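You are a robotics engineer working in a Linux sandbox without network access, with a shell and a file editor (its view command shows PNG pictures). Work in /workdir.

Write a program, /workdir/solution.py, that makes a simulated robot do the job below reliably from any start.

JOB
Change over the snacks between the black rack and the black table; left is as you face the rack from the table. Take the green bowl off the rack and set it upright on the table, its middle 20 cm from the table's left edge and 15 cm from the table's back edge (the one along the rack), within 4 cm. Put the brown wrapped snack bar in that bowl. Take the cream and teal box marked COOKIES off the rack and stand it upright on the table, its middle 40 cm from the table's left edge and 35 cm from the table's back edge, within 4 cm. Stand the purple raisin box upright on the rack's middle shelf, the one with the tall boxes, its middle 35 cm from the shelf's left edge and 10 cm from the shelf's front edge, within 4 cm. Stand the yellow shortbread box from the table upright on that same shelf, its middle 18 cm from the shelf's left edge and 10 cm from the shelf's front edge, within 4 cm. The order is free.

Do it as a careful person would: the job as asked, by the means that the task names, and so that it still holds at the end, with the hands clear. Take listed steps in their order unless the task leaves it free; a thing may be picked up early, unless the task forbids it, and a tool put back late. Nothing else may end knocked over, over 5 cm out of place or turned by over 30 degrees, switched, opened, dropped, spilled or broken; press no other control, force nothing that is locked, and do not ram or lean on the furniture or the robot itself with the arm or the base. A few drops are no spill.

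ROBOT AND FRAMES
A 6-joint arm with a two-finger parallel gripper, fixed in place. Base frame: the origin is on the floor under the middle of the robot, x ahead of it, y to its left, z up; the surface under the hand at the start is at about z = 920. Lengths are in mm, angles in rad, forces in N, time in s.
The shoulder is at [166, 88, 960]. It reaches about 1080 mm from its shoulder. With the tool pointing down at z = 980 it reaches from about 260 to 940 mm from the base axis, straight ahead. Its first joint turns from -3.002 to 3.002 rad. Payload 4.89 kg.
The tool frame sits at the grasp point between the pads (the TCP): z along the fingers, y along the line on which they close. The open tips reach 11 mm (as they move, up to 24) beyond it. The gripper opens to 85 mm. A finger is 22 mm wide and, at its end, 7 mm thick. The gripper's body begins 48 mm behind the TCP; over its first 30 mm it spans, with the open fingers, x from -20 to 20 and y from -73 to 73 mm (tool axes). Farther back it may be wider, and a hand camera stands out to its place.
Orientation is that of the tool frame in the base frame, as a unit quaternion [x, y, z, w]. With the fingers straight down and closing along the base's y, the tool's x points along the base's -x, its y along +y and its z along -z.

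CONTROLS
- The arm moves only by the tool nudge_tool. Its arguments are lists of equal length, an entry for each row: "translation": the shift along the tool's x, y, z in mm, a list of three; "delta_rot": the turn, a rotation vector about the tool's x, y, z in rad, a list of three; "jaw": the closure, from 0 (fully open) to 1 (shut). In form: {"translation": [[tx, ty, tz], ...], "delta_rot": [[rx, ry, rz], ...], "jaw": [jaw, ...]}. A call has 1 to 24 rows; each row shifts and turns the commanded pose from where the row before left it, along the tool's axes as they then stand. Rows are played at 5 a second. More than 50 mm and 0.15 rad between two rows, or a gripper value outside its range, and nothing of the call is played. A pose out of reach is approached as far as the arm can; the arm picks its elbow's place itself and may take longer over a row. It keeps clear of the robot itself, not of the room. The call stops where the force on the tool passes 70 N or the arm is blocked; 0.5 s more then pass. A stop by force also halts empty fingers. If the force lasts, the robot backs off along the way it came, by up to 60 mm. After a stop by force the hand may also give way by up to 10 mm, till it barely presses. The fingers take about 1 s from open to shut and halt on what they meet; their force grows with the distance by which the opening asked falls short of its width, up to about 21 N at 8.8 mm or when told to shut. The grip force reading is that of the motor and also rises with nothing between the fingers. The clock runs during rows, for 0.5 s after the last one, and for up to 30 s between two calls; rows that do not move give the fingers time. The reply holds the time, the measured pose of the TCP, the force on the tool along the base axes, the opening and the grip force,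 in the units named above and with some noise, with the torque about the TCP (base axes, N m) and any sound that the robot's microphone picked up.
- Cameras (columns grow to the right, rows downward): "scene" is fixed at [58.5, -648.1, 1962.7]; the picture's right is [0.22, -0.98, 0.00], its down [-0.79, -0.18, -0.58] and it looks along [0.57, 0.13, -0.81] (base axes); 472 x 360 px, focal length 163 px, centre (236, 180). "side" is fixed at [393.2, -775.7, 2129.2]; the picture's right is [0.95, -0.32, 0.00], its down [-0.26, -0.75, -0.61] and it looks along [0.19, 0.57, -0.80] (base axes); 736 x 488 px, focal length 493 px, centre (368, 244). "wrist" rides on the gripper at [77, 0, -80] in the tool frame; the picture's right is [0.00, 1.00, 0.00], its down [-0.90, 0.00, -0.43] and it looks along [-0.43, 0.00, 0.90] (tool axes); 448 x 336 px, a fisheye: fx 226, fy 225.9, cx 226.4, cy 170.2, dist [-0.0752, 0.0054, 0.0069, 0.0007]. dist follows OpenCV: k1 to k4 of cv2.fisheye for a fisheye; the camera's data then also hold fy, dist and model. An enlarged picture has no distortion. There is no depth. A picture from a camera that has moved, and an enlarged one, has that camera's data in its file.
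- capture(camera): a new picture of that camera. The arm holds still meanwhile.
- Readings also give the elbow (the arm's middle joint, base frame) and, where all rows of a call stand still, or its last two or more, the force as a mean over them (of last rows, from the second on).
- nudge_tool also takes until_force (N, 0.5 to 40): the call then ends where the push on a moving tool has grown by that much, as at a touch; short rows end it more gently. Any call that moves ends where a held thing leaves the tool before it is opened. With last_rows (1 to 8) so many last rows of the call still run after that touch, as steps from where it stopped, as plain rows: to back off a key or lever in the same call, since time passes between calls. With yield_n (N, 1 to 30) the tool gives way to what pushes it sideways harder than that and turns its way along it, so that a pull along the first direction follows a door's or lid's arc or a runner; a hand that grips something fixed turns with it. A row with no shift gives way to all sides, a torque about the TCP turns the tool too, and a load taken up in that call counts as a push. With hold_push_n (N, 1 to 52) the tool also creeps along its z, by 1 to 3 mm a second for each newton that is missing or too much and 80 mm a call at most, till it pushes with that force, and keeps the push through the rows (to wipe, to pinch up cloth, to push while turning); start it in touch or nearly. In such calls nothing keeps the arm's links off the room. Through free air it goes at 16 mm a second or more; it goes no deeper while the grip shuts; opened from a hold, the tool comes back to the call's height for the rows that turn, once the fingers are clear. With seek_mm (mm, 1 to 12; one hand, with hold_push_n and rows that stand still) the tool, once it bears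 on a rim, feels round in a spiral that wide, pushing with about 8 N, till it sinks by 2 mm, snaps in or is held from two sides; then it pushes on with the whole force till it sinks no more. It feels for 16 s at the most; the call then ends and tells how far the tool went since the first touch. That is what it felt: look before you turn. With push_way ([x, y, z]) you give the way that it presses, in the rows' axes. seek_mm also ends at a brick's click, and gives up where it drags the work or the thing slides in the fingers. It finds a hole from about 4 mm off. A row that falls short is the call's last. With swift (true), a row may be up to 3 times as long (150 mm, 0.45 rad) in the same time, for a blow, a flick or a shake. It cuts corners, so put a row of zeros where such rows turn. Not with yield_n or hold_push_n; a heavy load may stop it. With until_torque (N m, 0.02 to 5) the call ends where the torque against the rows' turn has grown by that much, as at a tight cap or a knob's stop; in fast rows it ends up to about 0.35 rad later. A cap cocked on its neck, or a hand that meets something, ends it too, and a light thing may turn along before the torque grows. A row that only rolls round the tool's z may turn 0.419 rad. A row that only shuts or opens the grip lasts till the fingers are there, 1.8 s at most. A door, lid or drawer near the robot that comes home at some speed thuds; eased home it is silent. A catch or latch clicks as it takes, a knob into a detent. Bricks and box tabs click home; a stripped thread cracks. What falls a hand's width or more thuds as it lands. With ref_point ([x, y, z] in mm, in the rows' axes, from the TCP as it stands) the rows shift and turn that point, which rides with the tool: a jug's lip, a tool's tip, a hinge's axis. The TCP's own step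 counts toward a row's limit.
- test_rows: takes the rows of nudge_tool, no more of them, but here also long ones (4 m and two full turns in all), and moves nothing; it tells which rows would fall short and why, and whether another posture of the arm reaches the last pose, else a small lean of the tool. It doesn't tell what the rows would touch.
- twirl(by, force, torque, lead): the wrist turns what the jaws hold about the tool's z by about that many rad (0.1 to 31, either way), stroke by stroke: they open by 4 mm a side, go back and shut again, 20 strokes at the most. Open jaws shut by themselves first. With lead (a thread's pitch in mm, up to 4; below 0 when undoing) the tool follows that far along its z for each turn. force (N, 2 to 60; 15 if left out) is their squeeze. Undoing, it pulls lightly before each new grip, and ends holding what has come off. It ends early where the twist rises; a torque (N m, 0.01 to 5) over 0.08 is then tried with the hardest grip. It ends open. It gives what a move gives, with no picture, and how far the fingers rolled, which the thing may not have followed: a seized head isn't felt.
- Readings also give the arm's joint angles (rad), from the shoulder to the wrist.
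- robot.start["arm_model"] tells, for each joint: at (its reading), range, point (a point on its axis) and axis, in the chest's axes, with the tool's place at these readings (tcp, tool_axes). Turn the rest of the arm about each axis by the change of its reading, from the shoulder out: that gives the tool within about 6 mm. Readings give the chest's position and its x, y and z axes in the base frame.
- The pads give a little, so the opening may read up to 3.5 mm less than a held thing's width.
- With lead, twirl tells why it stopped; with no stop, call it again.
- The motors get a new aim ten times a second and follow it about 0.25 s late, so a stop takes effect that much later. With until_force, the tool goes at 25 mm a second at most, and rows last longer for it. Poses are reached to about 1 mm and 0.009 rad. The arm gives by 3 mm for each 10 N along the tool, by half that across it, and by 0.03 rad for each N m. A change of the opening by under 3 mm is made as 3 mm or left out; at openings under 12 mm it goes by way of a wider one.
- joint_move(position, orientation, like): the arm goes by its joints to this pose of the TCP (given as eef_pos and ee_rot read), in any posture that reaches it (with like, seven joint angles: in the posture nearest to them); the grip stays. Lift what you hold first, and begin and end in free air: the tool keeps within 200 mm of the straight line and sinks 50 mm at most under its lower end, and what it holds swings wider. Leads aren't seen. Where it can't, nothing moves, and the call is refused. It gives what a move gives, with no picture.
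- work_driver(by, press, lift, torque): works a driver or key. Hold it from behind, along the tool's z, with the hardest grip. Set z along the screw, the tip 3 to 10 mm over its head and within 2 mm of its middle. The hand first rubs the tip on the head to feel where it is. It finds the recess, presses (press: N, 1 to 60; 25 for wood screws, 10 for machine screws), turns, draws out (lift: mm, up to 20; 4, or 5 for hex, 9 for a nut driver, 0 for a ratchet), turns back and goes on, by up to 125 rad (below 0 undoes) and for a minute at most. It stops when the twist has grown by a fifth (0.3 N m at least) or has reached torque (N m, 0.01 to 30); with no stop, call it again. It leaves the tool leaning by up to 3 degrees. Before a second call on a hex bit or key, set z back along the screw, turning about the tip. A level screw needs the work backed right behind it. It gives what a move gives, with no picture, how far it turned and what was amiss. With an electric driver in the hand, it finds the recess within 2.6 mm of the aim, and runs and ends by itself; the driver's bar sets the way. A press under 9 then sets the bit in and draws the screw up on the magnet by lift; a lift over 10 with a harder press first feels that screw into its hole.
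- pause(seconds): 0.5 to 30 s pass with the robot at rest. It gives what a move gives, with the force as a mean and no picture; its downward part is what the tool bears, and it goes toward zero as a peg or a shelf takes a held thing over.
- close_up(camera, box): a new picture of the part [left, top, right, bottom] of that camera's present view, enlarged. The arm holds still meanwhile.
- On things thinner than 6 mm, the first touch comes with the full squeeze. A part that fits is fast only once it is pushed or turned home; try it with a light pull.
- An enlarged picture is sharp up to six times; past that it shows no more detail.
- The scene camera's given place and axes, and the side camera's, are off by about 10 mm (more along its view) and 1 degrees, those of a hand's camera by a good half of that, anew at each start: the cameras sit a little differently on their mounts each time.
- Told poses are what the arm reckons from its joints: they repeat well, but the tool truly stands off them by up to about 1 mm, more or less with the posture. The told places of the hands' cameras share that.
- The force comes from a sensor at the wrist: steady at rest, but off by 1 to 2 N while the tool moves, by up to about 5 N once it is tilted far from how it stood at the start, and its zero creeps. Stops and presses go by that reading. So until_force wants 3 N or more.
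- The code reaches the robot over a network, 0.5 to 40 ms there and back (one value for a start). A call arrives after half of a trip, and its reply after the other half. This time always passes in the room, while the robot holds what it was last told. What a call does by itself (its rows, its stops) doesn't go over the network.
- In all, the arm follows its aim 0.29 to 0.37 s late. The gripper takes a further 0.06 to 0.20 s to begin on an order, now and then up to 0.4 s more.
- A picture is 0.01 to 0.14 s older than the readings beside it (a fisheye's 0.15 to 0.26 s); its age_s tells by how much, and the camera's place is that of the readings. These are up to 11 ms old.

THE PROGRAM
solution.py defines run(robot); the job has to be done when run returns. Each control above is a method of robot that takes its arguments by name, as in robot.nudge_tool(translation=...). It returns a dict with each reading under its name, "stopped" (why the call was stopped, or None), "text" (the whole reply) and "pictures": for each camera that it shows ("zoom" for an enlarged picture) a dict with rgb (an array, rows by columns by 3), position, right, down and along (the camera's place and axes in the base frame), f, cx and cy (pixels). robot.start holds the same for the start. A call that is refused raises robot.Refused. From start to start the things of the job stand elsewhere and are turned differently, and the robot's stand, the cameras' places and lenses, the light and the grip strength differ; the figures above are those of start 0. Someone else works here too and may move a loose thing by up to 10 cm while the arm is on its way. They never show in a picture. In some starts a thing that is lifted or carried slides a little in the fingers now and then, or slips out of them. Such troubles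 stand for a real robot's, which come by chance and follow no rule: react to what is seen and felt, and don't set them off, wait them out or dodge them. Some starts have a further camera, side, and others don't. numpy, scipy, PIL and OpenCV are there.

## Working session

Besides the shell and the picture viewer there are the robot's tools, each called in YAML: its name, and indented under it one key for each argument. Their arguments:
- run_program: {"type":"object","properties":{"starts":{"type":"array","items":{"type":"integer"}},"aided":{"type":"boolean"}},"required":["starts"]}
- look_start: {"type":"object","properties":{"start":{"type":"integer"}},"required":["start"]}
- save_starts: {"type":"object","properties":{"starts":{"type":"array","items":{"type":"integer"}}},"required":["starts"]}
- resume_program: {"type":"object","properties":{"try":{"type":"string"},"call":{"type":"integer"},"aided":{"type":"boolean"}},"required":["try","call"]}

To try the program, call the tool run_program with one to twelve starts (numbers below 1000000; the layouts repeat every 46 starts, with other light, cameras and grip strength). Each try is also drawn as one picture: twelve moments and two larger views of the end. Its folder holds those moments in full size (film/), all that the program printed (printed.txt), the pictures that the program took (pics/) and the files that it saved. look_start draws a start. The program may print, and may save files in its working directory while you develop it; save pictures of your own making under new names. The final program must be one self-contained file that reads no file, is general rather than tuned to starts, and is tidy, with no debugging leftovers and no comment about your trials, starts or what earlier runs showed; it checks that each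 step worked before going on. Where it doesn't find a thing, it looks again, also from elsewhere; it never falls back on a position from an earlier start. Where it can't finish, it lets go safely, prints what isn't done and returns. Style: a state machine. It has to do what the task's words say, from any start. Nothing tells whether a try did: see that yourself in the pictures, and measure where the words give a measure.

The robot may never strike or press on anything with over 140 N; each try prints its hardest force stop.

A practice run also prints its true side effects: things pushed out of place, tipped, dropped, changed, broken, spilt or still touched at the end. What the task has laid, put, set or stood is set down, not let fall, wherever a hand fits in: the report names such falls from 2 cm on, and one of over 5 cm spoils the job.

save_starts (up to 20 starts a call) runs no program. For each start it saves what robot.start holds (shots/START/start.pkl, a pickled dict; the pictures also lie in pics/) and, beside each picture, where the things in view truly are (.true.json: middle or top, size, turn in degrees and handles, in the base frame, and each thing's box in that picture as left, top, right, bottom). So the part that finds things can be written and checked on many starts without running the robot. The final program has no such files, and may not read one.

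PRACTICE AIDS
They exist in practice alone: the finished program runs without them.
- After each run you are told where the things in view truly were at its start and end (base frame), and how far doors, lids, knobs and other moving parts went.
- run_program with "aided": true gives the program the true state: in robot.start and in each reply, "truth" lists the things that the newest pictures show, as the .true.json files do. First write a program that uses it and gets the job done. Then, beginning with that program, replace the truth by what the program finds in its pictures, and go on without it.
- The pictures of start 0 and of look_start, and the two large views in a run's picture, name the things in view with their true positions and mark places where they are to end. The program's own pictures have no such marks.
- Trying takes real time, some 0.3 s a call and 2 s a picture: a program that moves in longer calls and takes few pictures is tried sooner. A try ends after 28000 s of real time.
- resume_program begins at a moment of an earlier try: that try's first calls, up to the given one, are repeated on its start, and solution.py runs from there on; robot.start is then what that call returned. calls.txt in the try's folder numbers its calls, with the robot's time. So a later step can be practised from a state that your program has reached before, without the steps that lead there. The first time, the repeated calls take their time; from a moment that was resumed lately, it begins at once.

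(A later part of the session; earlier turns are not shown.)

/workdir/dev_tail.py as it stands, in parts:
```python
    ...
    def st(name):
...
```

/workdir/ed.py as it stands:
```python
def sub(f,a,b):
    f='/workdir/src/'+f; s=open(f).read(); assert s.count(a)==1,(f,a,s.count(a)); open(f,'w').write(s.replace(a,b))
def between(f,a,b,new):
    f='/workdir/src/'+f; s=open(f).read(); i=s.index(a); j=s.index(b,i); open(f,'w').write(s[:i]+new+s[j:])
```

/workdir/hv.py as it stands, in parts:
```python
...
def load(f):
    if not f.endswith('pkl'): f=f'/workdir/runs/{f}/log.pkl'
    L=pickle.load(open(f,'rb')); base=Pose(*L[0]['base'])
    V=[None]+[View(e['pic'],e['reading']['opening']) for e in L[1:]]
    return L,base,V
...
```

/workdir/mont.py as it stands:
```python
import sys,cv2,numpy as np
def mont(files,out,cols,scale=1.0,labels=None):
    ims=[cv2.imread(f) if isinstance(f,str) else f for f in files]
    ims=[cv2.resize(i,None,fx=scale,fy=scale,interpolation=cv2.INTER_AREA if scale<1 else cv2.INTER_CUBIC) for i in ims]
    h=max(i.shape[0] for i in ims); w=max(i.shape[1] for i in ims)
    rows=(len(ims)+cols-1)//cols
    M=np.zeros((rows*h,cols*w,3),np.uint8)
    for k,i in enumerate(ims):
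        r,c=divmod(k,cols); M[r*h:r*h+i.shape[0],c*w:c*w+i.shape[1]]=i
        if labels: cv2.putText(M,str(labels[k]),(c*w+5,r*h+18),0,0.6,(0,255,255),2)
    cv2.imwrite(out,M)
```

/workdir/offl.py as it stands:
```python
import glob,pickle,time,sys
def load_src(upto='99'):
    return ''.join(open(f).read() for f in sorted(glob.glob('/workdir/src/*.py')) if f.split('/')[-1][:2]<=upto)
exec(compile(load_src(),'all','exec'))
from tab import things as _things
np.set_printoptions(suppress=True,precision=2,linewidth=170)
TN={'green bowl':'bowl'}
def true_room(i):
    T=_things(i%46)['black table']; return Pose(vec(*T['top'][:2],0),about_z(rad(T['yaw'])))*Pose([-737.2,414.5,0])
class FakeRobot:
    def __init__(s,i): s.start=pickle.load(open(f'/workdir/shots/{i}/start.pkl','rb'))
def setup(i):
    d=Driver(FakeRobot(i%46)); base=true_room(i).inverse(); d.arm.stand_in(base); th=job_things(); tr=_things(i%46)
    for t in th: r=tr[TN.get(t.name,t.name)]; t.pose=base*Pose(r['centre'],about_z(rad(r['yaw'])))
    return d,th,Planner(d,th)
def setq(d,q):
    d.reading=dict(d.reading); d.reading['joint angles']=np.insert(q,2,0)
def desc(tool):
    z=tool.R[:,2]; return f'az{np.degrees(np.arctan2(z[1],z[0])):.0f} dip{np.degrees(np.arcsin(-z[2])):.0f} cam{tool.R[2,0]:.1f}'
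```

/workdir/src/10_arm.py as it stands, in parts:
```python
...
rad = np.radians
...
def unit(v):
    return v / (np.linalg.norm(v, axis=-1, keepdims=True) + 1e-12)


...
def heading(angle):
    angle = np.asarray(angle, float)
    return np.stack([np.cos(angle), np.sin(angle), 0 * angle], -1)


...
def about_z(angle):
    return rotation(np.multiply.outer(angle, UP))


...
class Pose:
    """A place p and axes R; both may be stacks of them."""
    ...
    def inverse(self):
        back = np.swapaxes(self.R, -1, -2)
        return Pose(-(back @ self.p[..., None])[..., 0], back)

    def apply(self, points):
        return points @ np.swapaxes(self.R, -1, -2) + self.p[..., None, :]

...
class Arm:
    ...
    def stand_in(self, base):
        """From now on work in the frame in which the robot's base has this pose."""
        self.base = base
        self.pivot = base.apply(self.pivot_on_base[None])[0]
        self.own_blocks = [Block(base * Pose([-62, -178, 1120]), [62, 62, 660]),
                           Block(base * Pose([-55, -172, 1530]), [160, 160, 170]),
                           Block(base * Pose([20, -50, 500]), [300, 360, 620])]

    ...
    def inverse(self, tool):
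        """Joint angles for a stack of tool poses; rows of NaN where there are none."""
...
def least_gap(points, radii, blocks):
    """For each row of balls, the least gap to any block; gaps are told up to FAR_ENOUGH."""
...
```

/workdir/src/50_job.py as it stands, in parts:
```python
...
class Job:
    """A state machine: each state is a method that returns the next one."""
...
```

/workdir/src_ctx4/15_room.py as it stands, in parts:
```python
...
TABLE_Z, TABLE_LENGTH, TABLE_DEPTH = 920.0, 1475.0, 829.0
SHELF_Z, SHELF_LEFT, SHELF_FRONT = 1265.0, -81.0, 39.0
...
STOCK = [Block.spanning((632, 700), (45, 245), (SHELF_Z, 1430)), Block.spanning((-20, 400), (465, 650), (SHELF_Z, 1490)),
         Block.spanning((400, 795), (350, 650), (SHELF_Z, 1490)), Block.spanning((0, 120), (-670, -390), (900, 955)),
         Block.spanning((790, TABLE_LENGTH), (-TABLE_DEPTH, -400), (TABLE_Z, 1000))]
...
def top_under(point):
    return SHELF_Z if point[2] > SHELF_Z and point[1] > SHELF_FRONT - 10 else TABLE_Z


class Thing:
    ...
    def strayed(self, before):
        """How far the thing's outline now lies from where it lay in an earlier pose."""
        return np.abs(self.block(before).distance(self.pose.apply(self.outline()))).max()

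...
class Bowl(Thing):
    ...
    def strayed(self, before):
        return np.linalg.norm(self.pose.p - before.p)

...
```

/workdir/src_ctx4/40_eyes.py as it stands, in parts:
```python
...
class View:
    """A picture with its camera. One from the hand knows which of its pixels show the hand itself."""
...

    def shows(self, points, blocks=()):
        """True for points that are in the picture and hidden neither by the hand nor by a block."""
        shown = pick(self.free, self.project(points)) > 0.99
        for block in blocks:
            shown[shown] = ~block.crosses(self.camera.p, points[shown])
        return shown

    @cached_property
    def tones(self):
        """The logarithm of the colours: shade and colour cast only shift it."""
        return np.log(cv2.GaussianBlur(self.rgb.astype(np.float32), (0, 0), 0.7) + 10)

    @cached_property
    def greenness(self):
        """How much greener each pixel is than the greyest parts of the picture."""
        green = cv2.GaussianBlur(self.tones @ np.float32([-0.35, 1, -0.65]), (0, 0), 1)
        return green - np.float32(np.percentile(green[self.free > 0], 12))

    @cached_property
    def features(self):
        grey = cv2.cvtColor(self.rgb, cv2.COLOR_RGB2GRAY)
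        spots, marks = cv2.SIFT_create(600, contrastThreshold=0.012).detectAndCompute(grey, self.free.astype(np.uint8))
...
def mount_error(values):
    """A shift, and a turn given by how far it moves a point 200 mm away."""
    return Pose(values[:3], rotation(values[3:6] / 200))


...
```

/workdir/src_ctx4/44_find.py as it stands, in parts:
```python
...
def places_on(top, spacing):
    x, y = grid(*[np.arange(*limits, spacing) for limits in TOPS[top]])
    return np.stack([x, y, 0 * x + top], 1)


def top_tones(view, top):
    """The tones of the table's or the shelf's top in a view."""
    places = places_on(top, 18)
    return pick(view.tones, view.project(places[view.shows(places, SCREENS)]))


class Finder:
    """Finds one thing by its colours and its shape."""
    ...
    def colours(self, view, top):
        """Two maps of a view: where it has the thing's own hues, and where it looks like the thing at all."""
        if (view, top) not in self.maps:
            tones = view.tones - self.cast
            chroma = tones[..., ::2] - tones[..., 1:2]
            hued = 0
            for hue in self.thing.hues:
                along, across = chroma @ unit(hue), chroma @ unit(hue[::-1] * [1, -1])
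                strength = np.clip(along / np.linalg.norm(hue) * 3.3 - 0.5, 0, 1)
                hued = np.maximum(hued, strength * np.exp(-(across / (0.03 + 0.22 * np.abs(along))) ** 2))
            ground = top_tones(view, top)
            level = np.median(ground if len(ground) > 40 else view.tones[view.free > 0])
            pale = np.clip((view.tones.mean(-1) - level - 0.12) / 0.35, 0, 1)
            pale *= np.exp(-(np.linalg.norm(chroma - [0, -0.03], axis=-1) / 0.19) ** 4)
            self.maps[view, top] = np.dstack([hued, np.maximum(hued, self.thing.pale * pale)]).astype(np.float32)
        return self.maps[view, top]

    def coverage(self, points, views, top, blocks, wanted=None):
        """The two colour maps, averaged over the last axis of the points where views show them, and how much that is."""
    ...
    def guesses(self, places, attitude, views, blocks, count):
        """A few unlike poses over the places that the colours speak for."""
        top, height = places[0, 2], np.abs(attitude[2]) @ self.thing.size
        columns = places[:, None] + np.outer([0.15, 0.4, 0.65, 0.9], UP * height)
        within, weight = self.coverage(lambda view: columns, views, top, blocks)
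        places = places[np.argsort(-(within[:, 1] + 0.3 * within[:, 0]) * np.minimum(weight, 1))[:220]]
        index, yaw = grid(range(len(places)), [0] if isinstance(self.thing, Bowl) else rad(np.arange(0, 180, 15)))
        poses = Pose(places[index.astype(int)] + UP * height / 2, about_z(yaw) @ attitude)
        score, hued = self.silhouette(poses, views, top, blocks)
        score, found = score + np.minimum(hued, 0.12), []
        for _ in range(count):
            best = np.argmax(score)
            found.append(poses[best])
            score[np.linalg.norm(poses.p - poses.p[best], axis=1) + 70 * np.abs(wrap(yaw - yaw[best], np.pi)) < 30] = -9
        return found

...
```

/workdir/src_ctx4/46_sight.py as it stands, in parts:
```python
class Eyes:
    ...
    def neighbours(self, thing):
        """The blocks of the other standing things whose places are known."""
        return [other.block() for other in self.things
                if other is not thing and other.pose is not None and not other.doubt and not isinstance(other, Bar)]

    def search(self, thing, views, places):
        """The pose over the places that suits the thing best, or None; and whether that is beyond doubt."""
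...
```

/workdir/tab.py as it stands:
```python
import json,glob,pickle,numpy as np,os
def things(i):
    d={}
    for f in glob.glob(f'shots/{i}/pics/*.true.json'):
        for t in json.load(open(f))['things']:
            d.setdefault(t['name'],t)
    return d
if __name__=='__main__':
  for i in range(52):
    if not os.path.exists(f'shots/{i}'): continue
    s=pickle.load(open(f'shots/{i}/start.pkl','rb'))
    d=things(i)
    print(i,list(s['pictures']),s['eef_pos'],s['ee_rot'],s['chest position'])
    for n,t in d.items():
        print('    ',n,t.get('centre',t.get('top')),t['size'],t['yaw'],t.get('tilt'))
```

View /workdir/v/a.png

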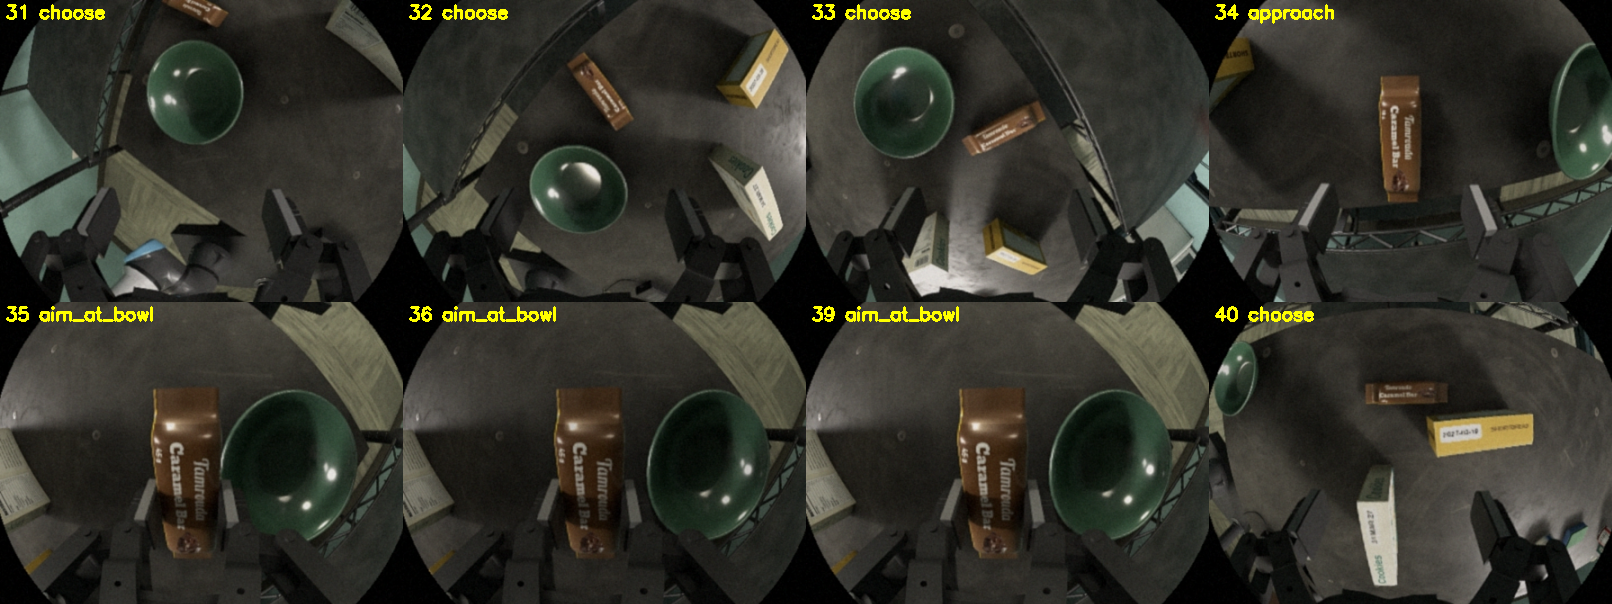

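```bash
cd /workdir; cat > vh.py <<'E'
"""vision harness on logged runs"""
from offl import *
import os,re
RUNS=sorted(d.split('/')[1] for d in glob.glob('runs/*/notes.txt') if int(d.split('/')[1][:3])>=25)
class Run:
    def __init__(s,name):
        s.name=name; s.L=L=pickle.load(open(f'runs/{name}/log.pkl','rb'))
        class R: start=L[0]['start']
        s.j=j=Job(R); s.E=E=j.eyes; p,R_,mount=L[0]['final']; base=Pose(p,R_)
        s.V=[E.first_views[0]]+[View(l['pic'],l['reading']['opening']) for l in L[1:]]
        E.mount=mount; E.first_views=s.V[:16]; E.tuned_with=99; j.arm.stand_in(base)
        for v in s.V: v.camera=base*v.told*mount_error(mount)
        tones=np.concatenate([top_tones(v,TABLE_Z) for v in E.first_views]); E.cast=np.median(tones-tones[:,1:2],0)
        s.base=base; s.T={t.name:t for t in j.things}
        s.searches=[(int(m[1]),m[2],int(m[3])) for m in re.finditer(r'^\[\d+\]\s+search (\d+) (\w+ \w+) (\d+) merit',open(f'runs/{name}/notes.txt').read(),re.M)]
        s.aided=L[0]['base'] is not None
    def truth(s,i,name):
        t=s.L[i]['alltruth'].get(TN.get(name,name))
        if t is None: return None
        p=s.base*Pose(t['centre'],about_z(rad(t['yaw']))); th=s.T[name]
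        return p
    def set(s,i):
        for n,t in s.T.items():
            p=s.L[i]['poses'][n]; t.pose=p and Pose(*p); t.doubt=0.
    def views(s,i,n): return s.V[:8] if n==8 else s.V[i-n+1:i+1]
def level(p,t): return abs(p.p[2]-t.size[2]/2-top_under(p.p))<4
E
cat > vs.py <<'E'
"""all logged searches again: merit at truth, best false merit"""
from vh import *
import multiprocessing as mp
def one(name):
    r=Run(name); out=[]
    if not r.aided: return out
    for i,n,k in r.searches:
        r.set(i); t=r.T[n]; tp=r.truth(i,n)
        if tp is None or not level(tp,t): continue
        V=r.views(i,k); top=top_under(tp.p)
        if k==3 and (np.mean([v.camera.p[2] for v in V])>1330 and np.mean([v.camera.R[1,2] for v in V])>.4)!=(top==SHELF_Z): continue
        pl=places_on(top,13 if k>2 else 12)
        if k==2: pl=pl[np.linalg.norm((pl-tp.p)[:,:2],axis=1)<190]
        t.pose=None; M=[]; ref=Finder.refine
        def f(s,*a,**kw): x=ref(s,*a,**kw); M.append(x); return x
        Finder.refine=f; p,sure=r.E.search(t,V,pl)
        if MODE:
            t2=pl[np.linalg.norm((pl-tp.p)[:,:2],axis=1)>110]; n0=len(M); r.E.search(t,V,t2)
        Finder.refine=ref
        good=[m for q,m in M if t.strayed(q)<9] if False else [m for q,m in M if np.linalg.norm(q.p-tp.p)<12]
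        bad=[m for q,m in M if np.linalg.norm(q.p-tp.p)>25 and least_gap(q.apply(Finder(t,0).inside)[None],0,r.E.neighbours(t)+STOCK)[0]>-4]
        far=[m for q,m in M if np.linalg.norm(q.p-tp.p)>100 and least_gap(q.apply(Finder(t,0).inside)[None],0,r.E.neighbours(t)+STOCK)[0]>-4]
        out.append((name,i,n,k,max(good,default=0),max(bad,default=0),max(far,default=0),p and float(np.linalg.norm(p.p-tp.p))))
    return out
MODE=int(os.environ.get('FAR',0))
if __name__=='__main__':
    cv2.setNumThreads(1)
    runs=[r for r in RUNS if len(sys.argv)<3 or re.search(sys.argv[2],r)]
    with mp.Pool(2) as P: R=sum(P.map(one,runs,1),[])
    pickle.dump(R,open(sys.argv[1],'wb'))
    for n in sorted({r[2] for r in R}):
        for k in(2,3):
            X=[r for r in R if r[2]==n and min(r[3],3)==k]; g=np.array([r[4] for r in X]); b=np.array([r[5] for r in X]); f=np.array([r[6] for r in X])
            if len(X): print(f'{n:15}',k,len(X),'true',np.percentile(g,[0,2,10,50]),'false',np.percentile(b,[90,100]),'far',np.percentile(f,[90,100]),'wrong',sum(r[7] is None or r[7]>12 for r in X))
    for r in R:
        if r[4]<(1.42 if r[3]==2 else 1.25) or r[5]>r[4]-.1 or r[6]>1.3: print(r[:4],'%.2f %.2f %.2f'%r[4:7],r[7] and round(r[7]))
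E
time OMP_NUM_THREADS=1 OPENBLAS_NUM_THREADS=1 FAR=1 python vs.py vs0.pkl
```

```text
Still running in the background as job /tmp/bash_jobs.1000/19bc25ad5291 (pid 7194).
```

```bash
cat /tmp/bash_jobs.1000/19bc25ad5291/stdout | cut -c1-150 | head -90; cat /tmp/bash_jobs.1000/19bc25ad5291/stderr | tail -5
```

```text
cookie box      2 147 true [1.17 1.45 1.7  1.99] false [1.53 1.88] far [1.25 1.37] wrong 0
cookie box      3 43 true [0.   1.23 1.56 1.77] false [1.38 1.63] far [1.13 1.24] wrong 1
green bowl      2 195 true [1.48 1.51 1.56 2.01] false [1.2  1.35] far [0.83 1.06] wrong 0
green bowl      3 42 true [1.78 1.79 1.8  1.88] false [1.18 1.39] far [0.95 1.04] wrong 0
raisin box      2 132 true [0.   0.   1.71 1.87] false [1.48 1.67] far [1.36 1.46] wrong 5
raisin box      3 42 true [1.48 1.52 1.58 1.69] false [1.1  1.28] far [0.79 0.84] wrong 0
shortbread box  2 149 true [1.01 1.31 1.91 2.09] false [1.67 1.82] far [1.35 1.5 ] wrong 1
shortbread box  3 43 true [1.5  1.52 1.79 1.89] false [1.2  1.55] far [1.16 1.22] wrong 0
snack bar       2 54 true [1.98 2.03 2.05 2.13] false [1.47 1.59] far [0.73 0.8 ] wrong 0
snack bar       3 42 true [1.98 2.   2.04 2.11] false [1.65 1.73] far [1.06 1.14] wrong 0
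('025_start3', 48, 'shortbread box', 2) 2.17 1.72 1.34 1
('025_start3', 50, 'raisin box', 2) 1.82 1.48 1.31 1
('026_start101', 25, 'shortbread box', 2) 2.15 1.62 1.35 2
('026_start101', 42, 'shortbread box', 2) 2.11 1.69 1.31 1
('026_start110', 43, 'raisin box', 2) 1.70 1.35 1.33 3
('026_start113', 20, 'cookie box', 2) 1.96 1.61 1.36 2
('026_start113', 45, 'shortbread box', 2) 2.11 1.66 1.31 2
('026_start119', 51, 'raisin box', 2) 1.77 1.34 1.34 2
('026_start127', 17, 'cookie box', 2) 1.97 1.54 1.35 1
('026_start127', 25, 'shortbread box', 2) 1.88 1.35 1.35 1
('026_start127', 30, 'raisin box', 2) 1.82 1.34 1.34 2
('026_start127', 42, 'shortbread box', 2) 1.90 1.38 1.38 1
('026_start127', 44, 'raisin box', 2) 1.85 1.34 1.34 2
('026_start129', 40, 'raisin box', 2) 1.85 1.45 1.45 1
('026_start129', 54, 'raisin box', 2) 1.89 1.49 1.37 1
('026_start131', 25, 'cookie box', 2) 2.04 1.51 1.33 1
('026_start135', 28, 'shortbread box', 2) 2.13 1.61 1.33 1
('026_start135', 33, 'raisin box', 2) 0.00 1.34 1.33 17
('026_start135', 47, 'raisin box', 2) 1.69 1.38 1.32 4
('026_start137', 32, 'shortbread box', 2) 2.10 1.72 1.35 2
('026_start137', 37, 'raisin box', 2) 0.00 1.43 1.42 98
('026_start137', 49, 'shortbread box', 2) 2.04 1.67 1.46 2
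('026_start137', 51, 'raisin box', 2) 0.00 1.33 1.32 19
('026_start93', 45, 'shortbread box', 2) 2.07 1.76 1.39 2
('026_start96', 38, 'raisin box', 2) 1.64 1.40 1.40 3
('032_start146', 27, 'shortbread box', 2) 2.07 1.72 1.38 3
('032_start146', 32, 'raisin box', 2) 1.81 1.36 1.36 4
('032_start150', 28, 'shortbread box', 2) 2.14 1.67 1.33 2
('032_start150', 47, 'raisin box', 2) 1.84 1.58 1.30 2
('032_start151', 49, 'raisin box', 2) 2.17 1.55 1.36 2
('032_start154', 30, 'raisin box', 2) 1.89 1.44 1.44 1
('032_start154', 58, 'raisin box', 2) 1.87 1.49 1.44 3
('032_start157', 25, 'shortbread box', 2) 2.00 1.61 1.33 2
('032_start157', 42, 'shortbread box', 2) 2.09 1.54 1.38 1
('032_start158', 25, 'shortbread box', 2) 2.02 1.56 1.33 1
('032_start162', 30, 'shortbread box', 2) 2.14 1.40 1.40 1
('032_start162', 49, 'raisin box', 2) 1.89 1.34 1.34 1
('032_start167', 17, 'cookie box', 2) 1.97 1.36 1.36 2
('032_start167', 25, 'shortbread box', 2) 2.09 1.64 1.42 3
('032_start167', 47, 'shortbread box', 2) 2.09 1.67 1.48 2
('032_start167', 49, 'raisin box', 2) 2.10 1.55 1.33 3
('032_start175', 25, 'shortbread box', 2) 2.09 1.45 1.45 2
('032_start175', 30, 'raisin box', 2) 1.85 1.46 1.46 2
('032_start175', 44, 'raisin box', 2) 1.80 1.38 1.38 3
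('043_start158', 25, 'shortbread box', 2) 2.00 1.55 1.33 1
('043_start167', 17, 'cookie box', 2) 2.02 1.37 1.37 2
('043_start167', 30, 'shortbread box', 2) 2.07 1.65 1.44 1
('043_start167', 47, 'shortbread box', 2) 2.06 1.45 1.32 1
('043_start167', 49, 'raisin box', 2) 2.02 1.34 1.34 1
('043_start182', 30, 'raisin box', 2) 1.71 1.36 1.33 3
('043_start182', 42, 'shortbread box', 2) 1.94 1.56 1.39 4
('043_start182', 44, 'raisin box', 2) 0.00 1.48 1.20 21
('043_start55', 47, 'shortbread box', 2) 2.20 1.50 1.37 2
('043_start91', 35, 'raisin box', 2) 1.80 1.34 1.34 1
('043_start91', 47, 'shortbread box', 2) 2.06 1.44 1.35 1
('043_start91', 49, 'raisin box', 2) 1.80 1.44 1.35 1
('044_start104', 23, 'cookie box', 2) 1.36 0.83 0.00 1
('044_start104', 25, 'cookie box', 2) 1.17 0.89 0.43 2
('044_start104', 27, 'cookie box', 2) 1.31 0.45 0.35 2
('044_start104', 30, 'cookie box', 3) 0.00 0.00 0.00 None
('044_start104', 35, 'shortbread box', 2) 1.01 0.72 0.62 None
('044_start104', 37, 'shortbread box', 2) 1.35 0.89 0.60 1
('044_start104', 39, 'shortbread box', 2) 1.35 0.96 0.59 1
('044_start104', 44, 'shortbread box', 2) 1.28 0.94 0.54 1
('044_start104', 46, 'shortbread box', 2) 1.31 0.91 0.72 1
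('044_start104', 48, 'shortbread box', 2) 1.19 0.81 0.53 1
('044_start105', 58, 'raisin box', 2) 1.74 1.31 1.31 2
('044_start108', 20, 'cookie box', 2) 1.94 1.66 1.35 2
('044_start108', 30, 'raisin box', 2) 1.89 1.66 1.45 1
('044_start108', 54, 'raisin box', 2) 1.90 1.48 1.40 2
('044_start109', 45, 'shortbread box', 2) 1.85 1.38 1.32 2
('044_start111', 49, 'shortbread box', 2) 2.13 1.52 1.36 1
('044_start111', 51, 'raisin box', 2) 1.94 1.39 1.38 1
('044_start112', 43, 'raisin box', 2) 1.76 1.63 1.33 13
('044_start114', 25, 'cookie box', 2) 1.95 1.65 1.35 2
('044_start121', 17, 'cookie box', 2) 2.12 1.33 1.33 1
('044_start121', 45, 'shortbread box', 2) 2.12 1.61 1.50 1
('044_start121', 51, 'raisin box', 2) 2.11 1.41 1.41 2
('044_start139', 50, 'shortbread box', 2) 1.91 1.42 1.30 1
('044_start94', 64, 'shortbread box', 2) 2.15 1.79 1.42 4

real	15m59.658s
user	29m53.880s
sys	1m26.688s
```

```bash
cd /workdir; cat > x1.py <<'E'
from vh import *
for n in RUNS:
    L=pickle.load(open(f'runs/{n}/log.pkl','rb'))
    I=[l['pic']['rgb'][20:170,100:350] for l in L[5:8]]
    a=np.concatenate([i.reshape(-1,3) for i in I]); s=L[0]['start']['pictures']['wrist']['rgb']
    print(n[4:],np.median(a,0).astype(int),'%.2f'%(a.max(1)>250).mean(),np.percentile(s[20:170,100:350],[50,95]).astype(int),end=' | ')
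E
python x1.py
```

```text
start0 [75 73 63] 0.01 [ 72 136] | start3 [66 65 60] 0.00 [ 74 199] | start101 [59 58 55] 0.00 [ 67 115] | start110 [86 86 80] 0.02 [ 94 229] | start113 [49 47 42] 0.00 [ 57 145] | start119 [69 68 63] 0.00 [ 72 176] | start127 [69 70 64] 0.00 [ 83 144] | start128 [90 86 76] 0.00 [ 87 148] | start129 [69 71 65] 0.00 [ 79 143] | start131 [75 74 67] 0.01 [ 79 140] | start135 [64 59 51] 0.00 [ 64 142] | start137 [76 71 61] 0.00 [109 158] | start93 [65 65 63] 0.00 [ 63 142] | start96 [68 64 56] 0.00 [ 65 148] | start140 [71 67 58] 0.00 [ 68 120] | start146 [79 75 69] 0.00 [ 80 165] | start150 [47 44 39] 0.00 [ 48 124] | start151 [57 56 47] 0.00 [ 56 107] | start154 [63 60 54] 0.00 [ 62 115] | start157 [66 64 57] 0.00 [ 72 151] | start158 [69 70 67] 0.00 [ 79 154] | start162 [54 53 50] 0.00 [ 55 107] | start167 [78 78 75] 0.00 [ 88 152] | start175 [63 59 55] 0.00 [ 59 137] | start178 [68 60 51] 0.00 [ 70 161] | start182 [70 65 57] 0.00 [ 92 156] | start158 [66 67 64] 0.00 [ 79 154] | start167 [78 78 75] 0.00 [ 88 152] | start182 [70 65 57] 0.00 [ 92 156] | start55 [63 64 60] 0.00 [ 73 124] | start60 [76 74 67] 0.01 [ 80 187] | start91 [62 69 68] 0.00 [105 139] | start104 [121 111  95] 0.02 [109 201] | start105 [67 66 61] 0.00 [ 75 150] | start108 [63 61 54] 0.00 [ 63 136] | start109 [89 86 76] 0.02 [ 94 172] | start111 [67 69 66] 0.00 [ 72 139] | start112 [59 57 52] 0.00 [ 63 137] | start114 [70 61 51] 0.00 [ 62 124] | start121 [66 68 65] 0.00 [ 74 143] | start139 [69 67 57] 0.00 [ 70 163] | start94 [53 50 44] 0.00 [48 98] | 
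```

save_starts:
  starts: [1000,1001,1002,1003,1004,1005,1006,1007,1008,1009,1010,1011,1012,1013,1014,1015,1016,1017,1018,1019]

```text
shots/1000: start.pkl, pics/000_scene.true.json, pics/000_wrist.true.json, pics/000_side.true.json
shots/1001: start.pkl, pics/000_scene.true.json, pics/000_wrist.true.json, pics/000_side.true.json
shots/1002: start.pkl, pics/000_scene.true.json, pics/000_wrist.true.json, pics/000_side.true.json
shots/1003: start.pkl, pics/000_scene.true.json, pics/000_wrist.true.json, pics/000_side.true.json
shots/1004: start.pkl, pics/000_scene.true.json, pics/000_wrist.true.json, pics/000_side.true.json
shots/1005: start.pkl, pics/000_scene.true.json, pics/000_wrist.true.json, pics/000_side.true.json
shots/1006: start.pkl, pics/000_scene.true.json, pics/000_wrist.true.json, pics/000_side.true.json
shots/1007: start.pkl, pics/000_scene.true.json, pics/000_wrist.true.json, pics/000_side.true.json
shots/1008: start.pkl, pics/000_scene.true.json, pics/000_wrist.true.json, pics/000_side.true.json
shots/1009: start.pkl, pics/000_scene.true.json, pics/000_wrist.true.json, pics/000_side.true.json
shots/1010: start.pkl, pics/000_scene.true.json, pics/000_wrist.true.json, pics/000_side.true.json
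shots/1011: start.pkl, pics/000_scene.true.json, pics/000_wrist.true.json, pics/000_side.true.json
shots/1012: start.pkl, pics/000_scene.true.json, pics/000_wrist.true.json, pics/000_side.true.json
shots/1013: start.pkl, pics/000_scene.true.json, pics/000_wrist.true.json, pics/000_side.true.json
shots/1014: start.pkl, pics/000_scene.true.json, pics/000_wrist.true.json, pics/000_side.true.json
shots/1015: start.pkl, pics/000_scene.true.json, pics/000_wrist.true.json, pics/000_side.true.json
shots/1016: start.pkl, pics/000_scene.true.json, pics/000_wrist.true.json, pics/000_side.true.json
shots/1017: start.pkl, pics/000_scene.true.json, pics/000_wrist.true.json, pics/000_side.true.json
shots/1018: start.pkl, pics/000_scene.true.json, pics/000_wrist.true.json, pics/000_side.true.json
shots/1019: start.pkl, pics/000_scene.true.json, pics/000_wrist.true.json, pics/000_side.true.json
```

save_starts:
  starts: [1020,1021,1022,1023,1024,1025,1026,1027,1028,1029,1030,1031,1032,1033,1034,1035,1036,1037,1038,1039]

```text
shots/1020: start.pkl, pics/000_scene.true.json, pics/000_wrist.true.json, pics/000_side.true.json
shots/1021: start.pkl, pics/000_scene.true.json, pics/000_wrist.true.json, pics/000_side.true.json
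shots/1022: start.pkl, pics/000_scene.true.json, pics/000_wrist.true.json, pics/000_side.true.json
shots/1023: start.pkl, pics/000_scene.true.json, pics/000_wrist.true.json, pics/000_side.true.json
shots/1024: start.pkl, pics/000_scene.true.json, pics/000_wrist.true.json, pics/000_side.true.json
shots/1025: start.pkl, pics/000_scene.true.json, pics/000_wrist.true.json, pics/000_side.true.json
shots/1026: start.pkl, pics/000_scene.true.json, pics/000_wrist.true.json, pics/000_side.true.json
shots/1027: start.pkl, pics/000_scene.true.json, pics/000_wrist.true.json, pics/000_side.true.json
shots/1028: start.pkl, pics/000_scene.true.json, pics/000_wrist.true.json, pics/000_side.true.json
shots/1029: start.pkl, pics/000_scene.true.json, pics/000_wrist.true.json, pics/000_side.true.json
shots/1030: start.pkl, pics/000_scene.true.json, pics/000_wrist.true.json, pics/000_side.true.json
shots/1031: start.pkl, pics/000_scene.true.json, pics/000_wrist.true.json, pics/000_side.true.json
shots/1032: start.pkl, pics/000_scene.true.json, pics/000_wrist.true.json, pics/000_side.true.json
shots/1033: start.pkl, pics/000_scene.true.json, pics/000_wrist.true.json, pics/000_side.true.json
shots/1034: start.pkl, pics/000_scene.true.json, pics/000_wrist.true.json, pics/000_side.true.json
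shots/1035: start.pkl, pics/000_scene.true.json, pics/000_wrist.true.json, pics/000_side.true.json
shots/1036: start.pkl, pics/000_scene.true.json, pics/000_wrist.true.json, pics/000_side.true.json
shots/1037: start.pkl, pics/000_scene.true.json, pics/000_wrist.true.json, pics/000_side.true.json
shots/1038: start.pkl, pics/000_scene.true.json, pics/000_wrist.true.json, pics/000_side.true.json
shots/1039: start.pkl, pics/000_scene.true.json, pics/000_wrist.true.json, pics/000_side.true.json
```

save_starts:
  starts: [1040,1041,1042,1043,1044,1045,1046,1047,1048,1049,1050,1051,1052,1053,1054,1055,1056,1057,1058,1059]

```text
shots/1040: start.pkl, pics/000_scene.true.json, pics/000_wrist.true.json, pics/000_side.true.json
shots/1041: start.pkl, pics/000_scene.true.json, pics/000_wrist.true.json, pics/000_side.true.json
shots/1042: start.pkl, pics/000_scene.true.json, pics/000_wrist.true.json, pics/000_side.true.json
shots/1043: start.pkl, pics/000_scene.true.json, pics/000_wrist.true.json, pics/000_side.true.json
shots/1044: start.pkl, pics/000_scene.true.json, pics/000_wrist.true.json, pics/000_side.true.json
shots/1045: start.pkl, pics/000_scene.true.json, pics/000_wrist.true.json, pics/000_side.true.json
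shots/1046: start.pkl, pics/000_scene.true.json, pics/000_wrist.true.json, pics/000_side.true.json
shots/1047: start.pkl, pics/000_scene.true.json, pics/000_wrist.true.json, pics/000_side.true.json
shots/1048: start.pkl, pics/000_scene.true.json, pics/000_wrist.true.json, pics/000_side.true.json
shots/1049: start.pkl, pics/000_scene.true.json, pics/000_wrist.true.json, pics/000_side.true.json
shots/1050: start.pkl, pics/000_scene.true.json, pics/000_wrist.true.json, pics/000_side.true.json
shots/1051: start.pkl, pics/000_scene.true.json, pics/000_wrist.true.json, pics/000_side.true.json
shots/1052: start.pkl, pics/000_scene.true.json, pics/000_wrist.true.json, pics/000_side.true.json
shots/1053: start.pkl, pics/000_scene.true.json, pics/000_wrist.true.json, pics/000_side.true.json
shots/1054: start.pkl, pics/000_scene.true.json, pics/000_wrist.true.json, pics/000_side.true.json
shots/1055: start.pkl, pics/000_scene.true.json, pics/000_wrist.true.json, pics/000_side.true.json
shots/1056: start.pkl, pics/000_scene.true.json, pics/000_wrist.true.json, pics/000_side.true.json
shots/1057: start.pkl, pics/000_scene.true.json, pics/000_wrist.true.json, pics/000_side.true.json
shots/1058: start.pkl, pics/000_scene.true.json, pics/000_wrist.true.json, pics/000_side.true.json
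shots/1059: start.pkl, pics/000_scene.true.json, pics/000_wrist.true.json, pics/000_side.true.json
```

save_starts:
  starts: [1060,1061,1062,1063,1064,1065,1066,1067,1068,1069,1070,1071,1072,1073,1074,1075,1076,1077,1078,1079]

```text
shots/1060: start.pkl, pics/000_scene.true.json, pics/000_wrist.true.json, pics/000_side.true.json
shots/1061: start.pkl, pics/000_scene.true.json, pics/000_wrist.true.json, pics/000_side.true.json
shots/1062: start.pkl, pics/000_scene.true.json, pics/000_wrist.true.json, pics/000_side.true.json
shots/1063: start.pkl, pics/000_scene.true.json, pics/000_wrist.true.json, pics/000_side.true.json
shots/1064: start.pkl, pics/000_scene.true.json, pics/000_wrist.true.json, pics/000_side.true.json
shots/1065: start.pkl, pics/000_scene.true.json, pics/000_wrist.true.json, pics/000_side.true.json
shots/1066: start.pkl, pics/000_scene.true.json, pics/000_wrist.true.json, pics/000_side.true.json
shots/1067: start.pkl, pics/000_scene.true.json, pics/000_wrist.true.json, pics/000_side.true.json
shots/1068: start.pkl, pics/000_scene.true.json, pics/000_wrist.true.json, pics/000_side.true.json
shots/1069: start.pkl, pics/000_scene.true.json, pics/000_wrist.true.json, pics/000_side.true.json
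shots/1070: start.pkl, pics/000_scene.true.json, pics/000_wrist.true.json, pics/000_side.true.json
shots/1071: start.pkl, pics/000_scene.true.json, pics/000_wrist.true.json, pics/000_side.true.json
shots/1072: start.pkl, pics/000_scene.true.json, pics/000_wrist.true.json, pics/000_side.true.json
shots/1073: start.pkl, pics/000_scene.true.json, pics/000_wrist.true.json, pics/000_side.true.json
shots/1074: start.pkl, pics/000_scene.true.json, pics/000_wrist.true.json, pics/000_side.true.json
shots/1075: start.pkl, pics/000_scene.true.json, pics/000_wrist.true.json, pics/000_side.true.json
shots/1076: start.pkl, pics/000_scene.true.json, pics/000_wrist.true.json, pics/000_side.true.json
shots/1077: start.pkl, pics/000_scene.true.json, pics/000_wrist.true.json, pics/000_side.true.json
shots/1078: start.pkl, pics/000_scene.true.json, pics/000_wrist.true.json, pics/000_side.true.json
shots/1079: start.pkl, pics/000_scene.true.json, pics/000_wrist.true.json, pics/000_side.true.json
```

save_starts:
  starts: [1080,1081,1082,1083,1084,1085,1086,1087,1088,1089,1090,1091,1092,1093,1094,1095,1096,1097,1098,1099]

```text
shots/1080: start.pkl, pics/000_scene.true.json, pics/000_wrist.true.json, pics/000_side.true.json
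shots/1081: start.pkl, pics/000_scene.true.json, pics/000_wrist.true.json, pics/000_side.true.json
shots/1082: start.pkl, pics/000_scene.true.json, pics/000_wrist.true.json, pics/000_side.true.json
shots/1083: start.pkl, pics/000_scene.true.json, pics/000_wrist.true.json, pics/000_side.true.json
shots/1084: start.pkl, pics/000_scene.true.json, pics/000_wrist.true.json, pics/000_side.true.json
shots/1085: start.pkl, pics/000_scene.true.json, pics/000_wrist.true.json, pics/000_side.true.json
shots/1086: start.pkl, pics/000_scene.true.json, pics/000_wrist.true.json, pics/000_side.true.json
shots/1087: start.pkl, pics/000_scene.true.json, pics/000_wrist.true.json, pics/000_side.true.json
shots/1088: start.pkl, pics/000_scene.true.json, pics/000_wrist.true.json, pics/000_side.true.json
shots/1089: start.pkl, pics/000_scene.true.json, pics/000_wrist.true.json, pics/000_side.true.json
shots/1090: start.pkl, pics/000_scene.true.json, pics/000_wrist.true.json, pics/000_side.true.json
shots/1091: start.pkl, pics/000_scene.true.json, pics/000_wrist.true.json, pics/000_side.true.json
shots/1092: start.pkl, pics/000_scene.true.json, pics/000_wrist.true.json, pics/000_side.true.json
shots/1093: start.pkl, pics/000_scene.true.json, pics/000_wrist.true.json, pics/000_side.true.json
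shots/1094: start.pkl, pics/000_scene.true.json, pics/000_wrist.true.json, pics/000_side.true.json
shots/1095: start.pkl, pics/000_scene.true.json, pics/000_wrist.true.json, pics/000_side.true.json
shots/1096: start.pkl, pics/000_scene.true.json, pics/000_wrist.true.json, pics/000_side.true.json
shots/1097: start.pkl, pics/000_scene.true.json, pics/000_wrist.true.json, pics/000_side.true.json
shots/1098: start.pkl, pics/000_scene.true.json, pics/000_wrist.true.json, pics/000_side.true.json
shots/1099: start.pkl, pics/000_scene.true.json, pics/000_wrist.true.json, pics/000_side.true.json
```

```bash
cd /workdir; cat > x2.py <<'E'
from offl import *
from mont import mont
rows=[]
for d in glob.glob('shots/*/start.pkl'):
    i=int(d.split('/')[1]); st=pickle.load(open(d,'rb')); base=true_room(i).inverse()
    v=View(st['pictures']['wrist'],st['opening']); v.camera=base*v.told
    t=top_tones(v,TABLE_Z)
    if len(t)<30: rows.append((i,np.nan,0,0,0,0,v.rgb)); continue
    m=np.median(t,0); g=cv2.cvtColor(v.rgb,cv2.COLOR_RGB2GRAY).astype(np.float32)
    noise=np.median(np.abs(g-cv2.GaussianBlur(g,(0,0),1.5))[v.free>0])
    rows.append((i,np.exp(m[1])-10,m[0]-m[1],m[2]-m[1],noise,np.percentile(np.abs(cv2.Laplacian(cv2.GaussianBlur(g,(0,0),.7),cv2.CV_32F))/(g+10),99),v.rgb))
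A=np.array([r[:6] for r in rows]); print(len(A),np.isnan(A[:,1]).sum()); ok=~np.isnan(A[:,1]); A=A[ok]
np.set_printoptions(precision=2)
for k,n in enumerate(['level','r','b','noise','sharp'],1):
    o=np.argsort(A[:,k]); print(n,[(int(A[i,0]),round(float(A[i,k]),2)) for i in [*o[:4],o[len(o)//2],*o[-5:]]])
E
python x2.py
```

```text
152 9
level [(1013, 45.5), (1011, 57.66), (47, 57.92), (1016, 59.94), (1024, 81.85), (1068, 111.06), (1021, 111.15), (17, 114.3), (21, 117.55), (1035, 122.48)]
r [(37, -0.06), (1023, -0.06), (1056, -0.03), (1006, -0.03), (1095, 0.03), (39, 0.09), (1028, 0.1), (1042, 0.1), (1009, 0.11), (1022, 0.3)]
b [(1022, -0.23), (39, -0.15), (1042, -0.15), (1040, -0.14), (23, -0.08), (1055, -0.02), (1075, -0.02), (37, -0.01), (1056, -0.01), (1023, 0.0)]
noise [(1052, 0.87), (1013, 0.92), (1046, 0.93), (48, 1.0), (1011, 1.49), (1012, 2.16), (17, 2.16), (1053, 2.21), (1025, 2.23), (1066, 2.32)]
sharp [(1052, 0.29), (1081, 0.31), (1046, 0.32), (1038, 0.34), (1013, 0.54), (46, 0.96), (1035, 0.97), (3, 0.97), (1006, 0.99), (1053, 0.99)]
```

```bash
cd /workdir; cp -r src src_ctx5; cat ed.py; python - <<'E'
s=open('vh.py').read()
s=s.replace("        class R: start=L[0]['start']\n","""        g=os.environ.get('GAIN')
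        if g:
            lv=np.median(np.concatenate([l['pic']['rgb'][20:170,100:350].reshape(-1,3) for l in L[5:8]]),0); g=np.array(eval(g),float)/lv
            for p in [L[0]['start']['pictures']['wrist']]+[l['pic'] for l in L[1:]]: p['rgb']=np.clip(p['rgb']*g,0,255).astype(np.uint8)
        class R: start=L[0]['start']
""")
open('vh.py','w').write(s)
s=open('vs.py').read()
s=s.replace("    for i,n,k in r.searches:\n","    for i,n,k in [x for m,x in enumerate(r.searches) if x[2]>2 or m%STEP==0]:\n").replace("MODE=int(","STEP=int(os.environ.get('STEP',1))\nMODE=int(")
s=s.replace("or r[6]>1.3","or r[6]>1.5")
open('vs.py','w').write(s)
E
export OMP_NUM_THREADS=1 OPENBLAS_NUM_THREADS=1
time STEP=2 GAIN='[135,122,104]' python vs.py vs1.pkl '044_start1(08|09|11|12)' | cut -c1-130
```

```text
def sub(f,a,b):
    f='/workdir/src/'+f; s=open(f).read(); assert s.count(a)==1,(f,a,s.count(a)); open(f,'w').write(s.replace(a,b))
def between(f,a,b,new):
    f='/workdir/src/'+f; s=open(f).read(); i=s.index(a); j=s.index(b,i); open(f,'w').write(s[:i]+new+s[j:])
cookie box      2 4 true [1.06 1.07 1.11 1.27] false [1.03 1.1 ] far [0.92 0.96] wrong 1
cookie box      3 4 true [0.99 1.   1.07 1.28] false [1.02 1.04] far [0.76 0.77] wrong 1
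green bowl      2 13 true [1.51 1.51 1.53 2.02] false [0.92 1.14] far [0.   0.64] wrong 0
green bowl      3 4 true [1.76 1.77 1.78 1.83] false [0. 0.] far [0. 0.] wrong 0
raisin box      2 5 true [1.26 1.27 1.31 1.52] false [1.34 1.35] far [0.58 0.97] wrong 0
raisin box      3 4 true [1.32 1.33 1.37 1.52] false [0.64 0.91] far [0. 0.] wrong 0
shortbread box  2 8 true [0.   0.14 0.72 1.16] false [0.96 0.96] far [0.73 0.86] wrong 3
shortbread box  3 4 true [1.29 1.3  1.3  1.36] false [1.01 1.02] far [0. 0.] wrong 0
snack bar       2 2 true [1.94 1.94 1.94 1.94] false [0.9 1. ] far [0. 0.] wrong 0
snack bar       3 4 true [1.83 1.84 1.87 2.  ] false [1.   1.43] far [0. 0.] wrong 0
('044_start108', 20, 'cookie box', 2) 1.33 1.10 0.96 2
('044_start108', 25, 'shortbread box', 2) 1.20 0.78 0.47 1
('044_start108', 45, 'shortbread box', 2) 1.08 0.84 0.61 None
('044_start109', 20, 'cookie box', 2) 1.06 0.87 0.82 None
('044_start109', 25, 'shortbread box', 2) 1.03 0.71 0.00 None
('044_start109', 30, 'raisin box', 2) 1.38 0.00 0.00 1
('044_start109', 45, 'shortbread box', 2) 1.26 0.94 0.00 2
('044_start111', 10, 'cookie box', 3) 0.99 0.97 0.00 None
('044_start111', 20, 'cookie box', 2) 1.21 0.80 0.00 2
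('044_start111', 25, 'shortbread box', 2) 1.22 0.96 0.86 2
('044_start111', 30, 'raisin box', 2) 1.26 0.98 0.97 6
('044_start111', 49, 'shortbread box', 2) 0.00 0.89 0.00 None
('044_start112', 20, 'cookie box', 2) 1.41 0.00 0.00 2
('044_start112', 25, 'shortbread box', 2) 1.15 0.95 0.68 1
('044_start112', 49, 'shortbread box', 2) 1.17 0.92 0.00 1
real	0m35.524s
user	1m4.647s
sys	0m4.370s
```

```bash
cd /workdir; python - <<'E'
from ed import *
sub('40_eyes.py','''    @cached_property
    def greenness(self):''','''    @cached_property
    def burnt(self):
        """For each colour of each pixel, whether it is too bright for the camera."""
        return np.clip((self.tones - np.float32(np.log(240))) * 12, 0, 1)

    @cached_property
    def greenness(self):''')
between('44_find.py','''            tones = view.tones - self.cast
''','''            self.maps[view, top] = np.dstack''','''            tones = view.tones - self.cast
            chroma = tones[..., ::2] - tones[..., 1:2]
            white, slack = view.burnt.min(-1), 0.03 + 0.2 * isinstance(self.thing, Box) * view.burnt.max(-1)
            hued = 0.15 * self.thing.pale * white
            for hue in self.thing.hues:
                along, across = chroma @ unit(hue), chroma @ unit(hue[::-1] * [1, -1])
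                strength = np.clip(along / np.linalg.norm(hue) * 3.3 - 0.5, 0, 1)
                hued = np.maximum(hued, strength * np.exp(-(across / (slack + 0.22 * np.abs(along))) ** 2))
            ground = top_tones(view, top)
            level = np.median(ground if len(ground) > 40 else view.tones[view.free > 0])
            pale = np.clip((view.tones.mean(-1) - level - 0.12) / 0.35, 0, 1)
            pale *= np.maximum(np.exp(-(np.linalg.norm(chroma - [0, -0.03], axis=-1) / 0.19) ** 4), white)
''')
sub('44_find.py','''        within, weight = self.coverage(lambda view: columns, views, top, blocks)
        places = places[np.argsort(-(within[:, 1] + 0.3 * within[:, 0]) * np.minimum(weight, 1))[:220]]
''','''        within, weight = self.coverage(lambda view: columns, views, top, blocks)
        ring = places[:, None] + heading(rad(np.arange(0, 360, 60))) * 0.8 * self.thing.size.max()
        score = within[:, 1] + 0.3 * within[:, 0] - 0.5 * self.coverage(lambda view: ring, views, top, blocks)[0][:, 1]
        places = places[np.argsort(-score * np.minimum(weight, 1))[:220]]
''')
E
export OMP_NUM_THREADS=1 OPENBLAS_NUM_THREADS=1
time STEP=2 GAIN='[135,122,104]' python vs.py vs1.pkl '044_start1(08|09|11|12)' | cut -c1-130;  python vs.py vs1.pkl '044_start104' | cut -c1-130
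```

```text
cookie box      2 4 true [2.08 2.09 2.11 2.19] false [1.69 1.76] far [0. 0.] wrong 0
cookie box      3 4 true [0.   0.1  0.48 1.64] false [1.48 1.53] far [0.63 0.89] wrong 1
green bowl      2 13 true [1.51 1.51 1.53 2.03] false [0.92 0.92] far [0.   0.64] wrong 0
green bowl      3 4 true [1.77 1.77 1.79 1.83] false [0. 0.] far [0. 0.] wrong 0
raisin box      2 5 true [1.57 1.59 1.63 1.77] false [1.43 1.52] far [0. 0.] wrong 0
raisin box      3 4 true [1.43 1.44 1.47 1.62] false [0.68 0.97] far [0. 0.] wrong 0
shortbread box  2 8 true [1.52 1.53 1.59 1.66] false [1.21 1.23] far [0. 0.] wrong 0
shortbread box  3 4 true [1.48 1.49 1.53 1.64] false [0. 0.] far [0. 0.] wrong 0
snack bar       2 2 true [1.95 1.95 1.95 1.95] false [0.91 1.01] far [0. 0.] wrong 0
snack bar       3 4 true [1.83 1.84 1.88 2.  ] false [1.   1.43] far [0. 0.] wrong 0
('044_start109', 10, 'cookie box', 3) 0.00 1.18 0.89 75
cookie box      2 5 true [1.66 1.68 1.75 2.1 ] false [1.04 1.73] far [0. 0.] wrong 0
cookie box      3 2 true [1.49 1.5  1.54 1.73] false [0.83 0.92] far [0. 0.] wrong 0
green bowl      2 3 true [1.93 1.93 1.96 2.11] false [0.92 1.15] far [0. 0.] wrong 0
green bowl      3 1 true [1.94 1.94 1.94 1.94] false [0. 0.] far [0. 0.] wrong 0
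raisin box      2 1 true [1.89 1.89 1.89 1.89] false [0. 0.] far [0. 0.] wrong 0
raisin box      3 1 true [1.53 1.53 1.53 1.53] false [0. 0.] far [0. 0.] wrong 0
shortbread box  2 6 true [1.51 1.51 1.53 1.66] false [1.15 1.16] far [0. 0.] wrong 0
shortbread box  3 2 true [1.67 1.67 1.67 1.68] false [0. 0.] far [0. 0.] wrong 0
snack bar       2 1 true [1.98 1.98 1.98 1.98] false [1.39 1.39] far [0. 0.] wrong 0
snack bar       3 1 true [2.09 2.09 2.09 2.09] false [0. 0.] far [0. 0.] wrong 0
real	0m25.106s
user	0m45.375s
sys	0m3.386s
```

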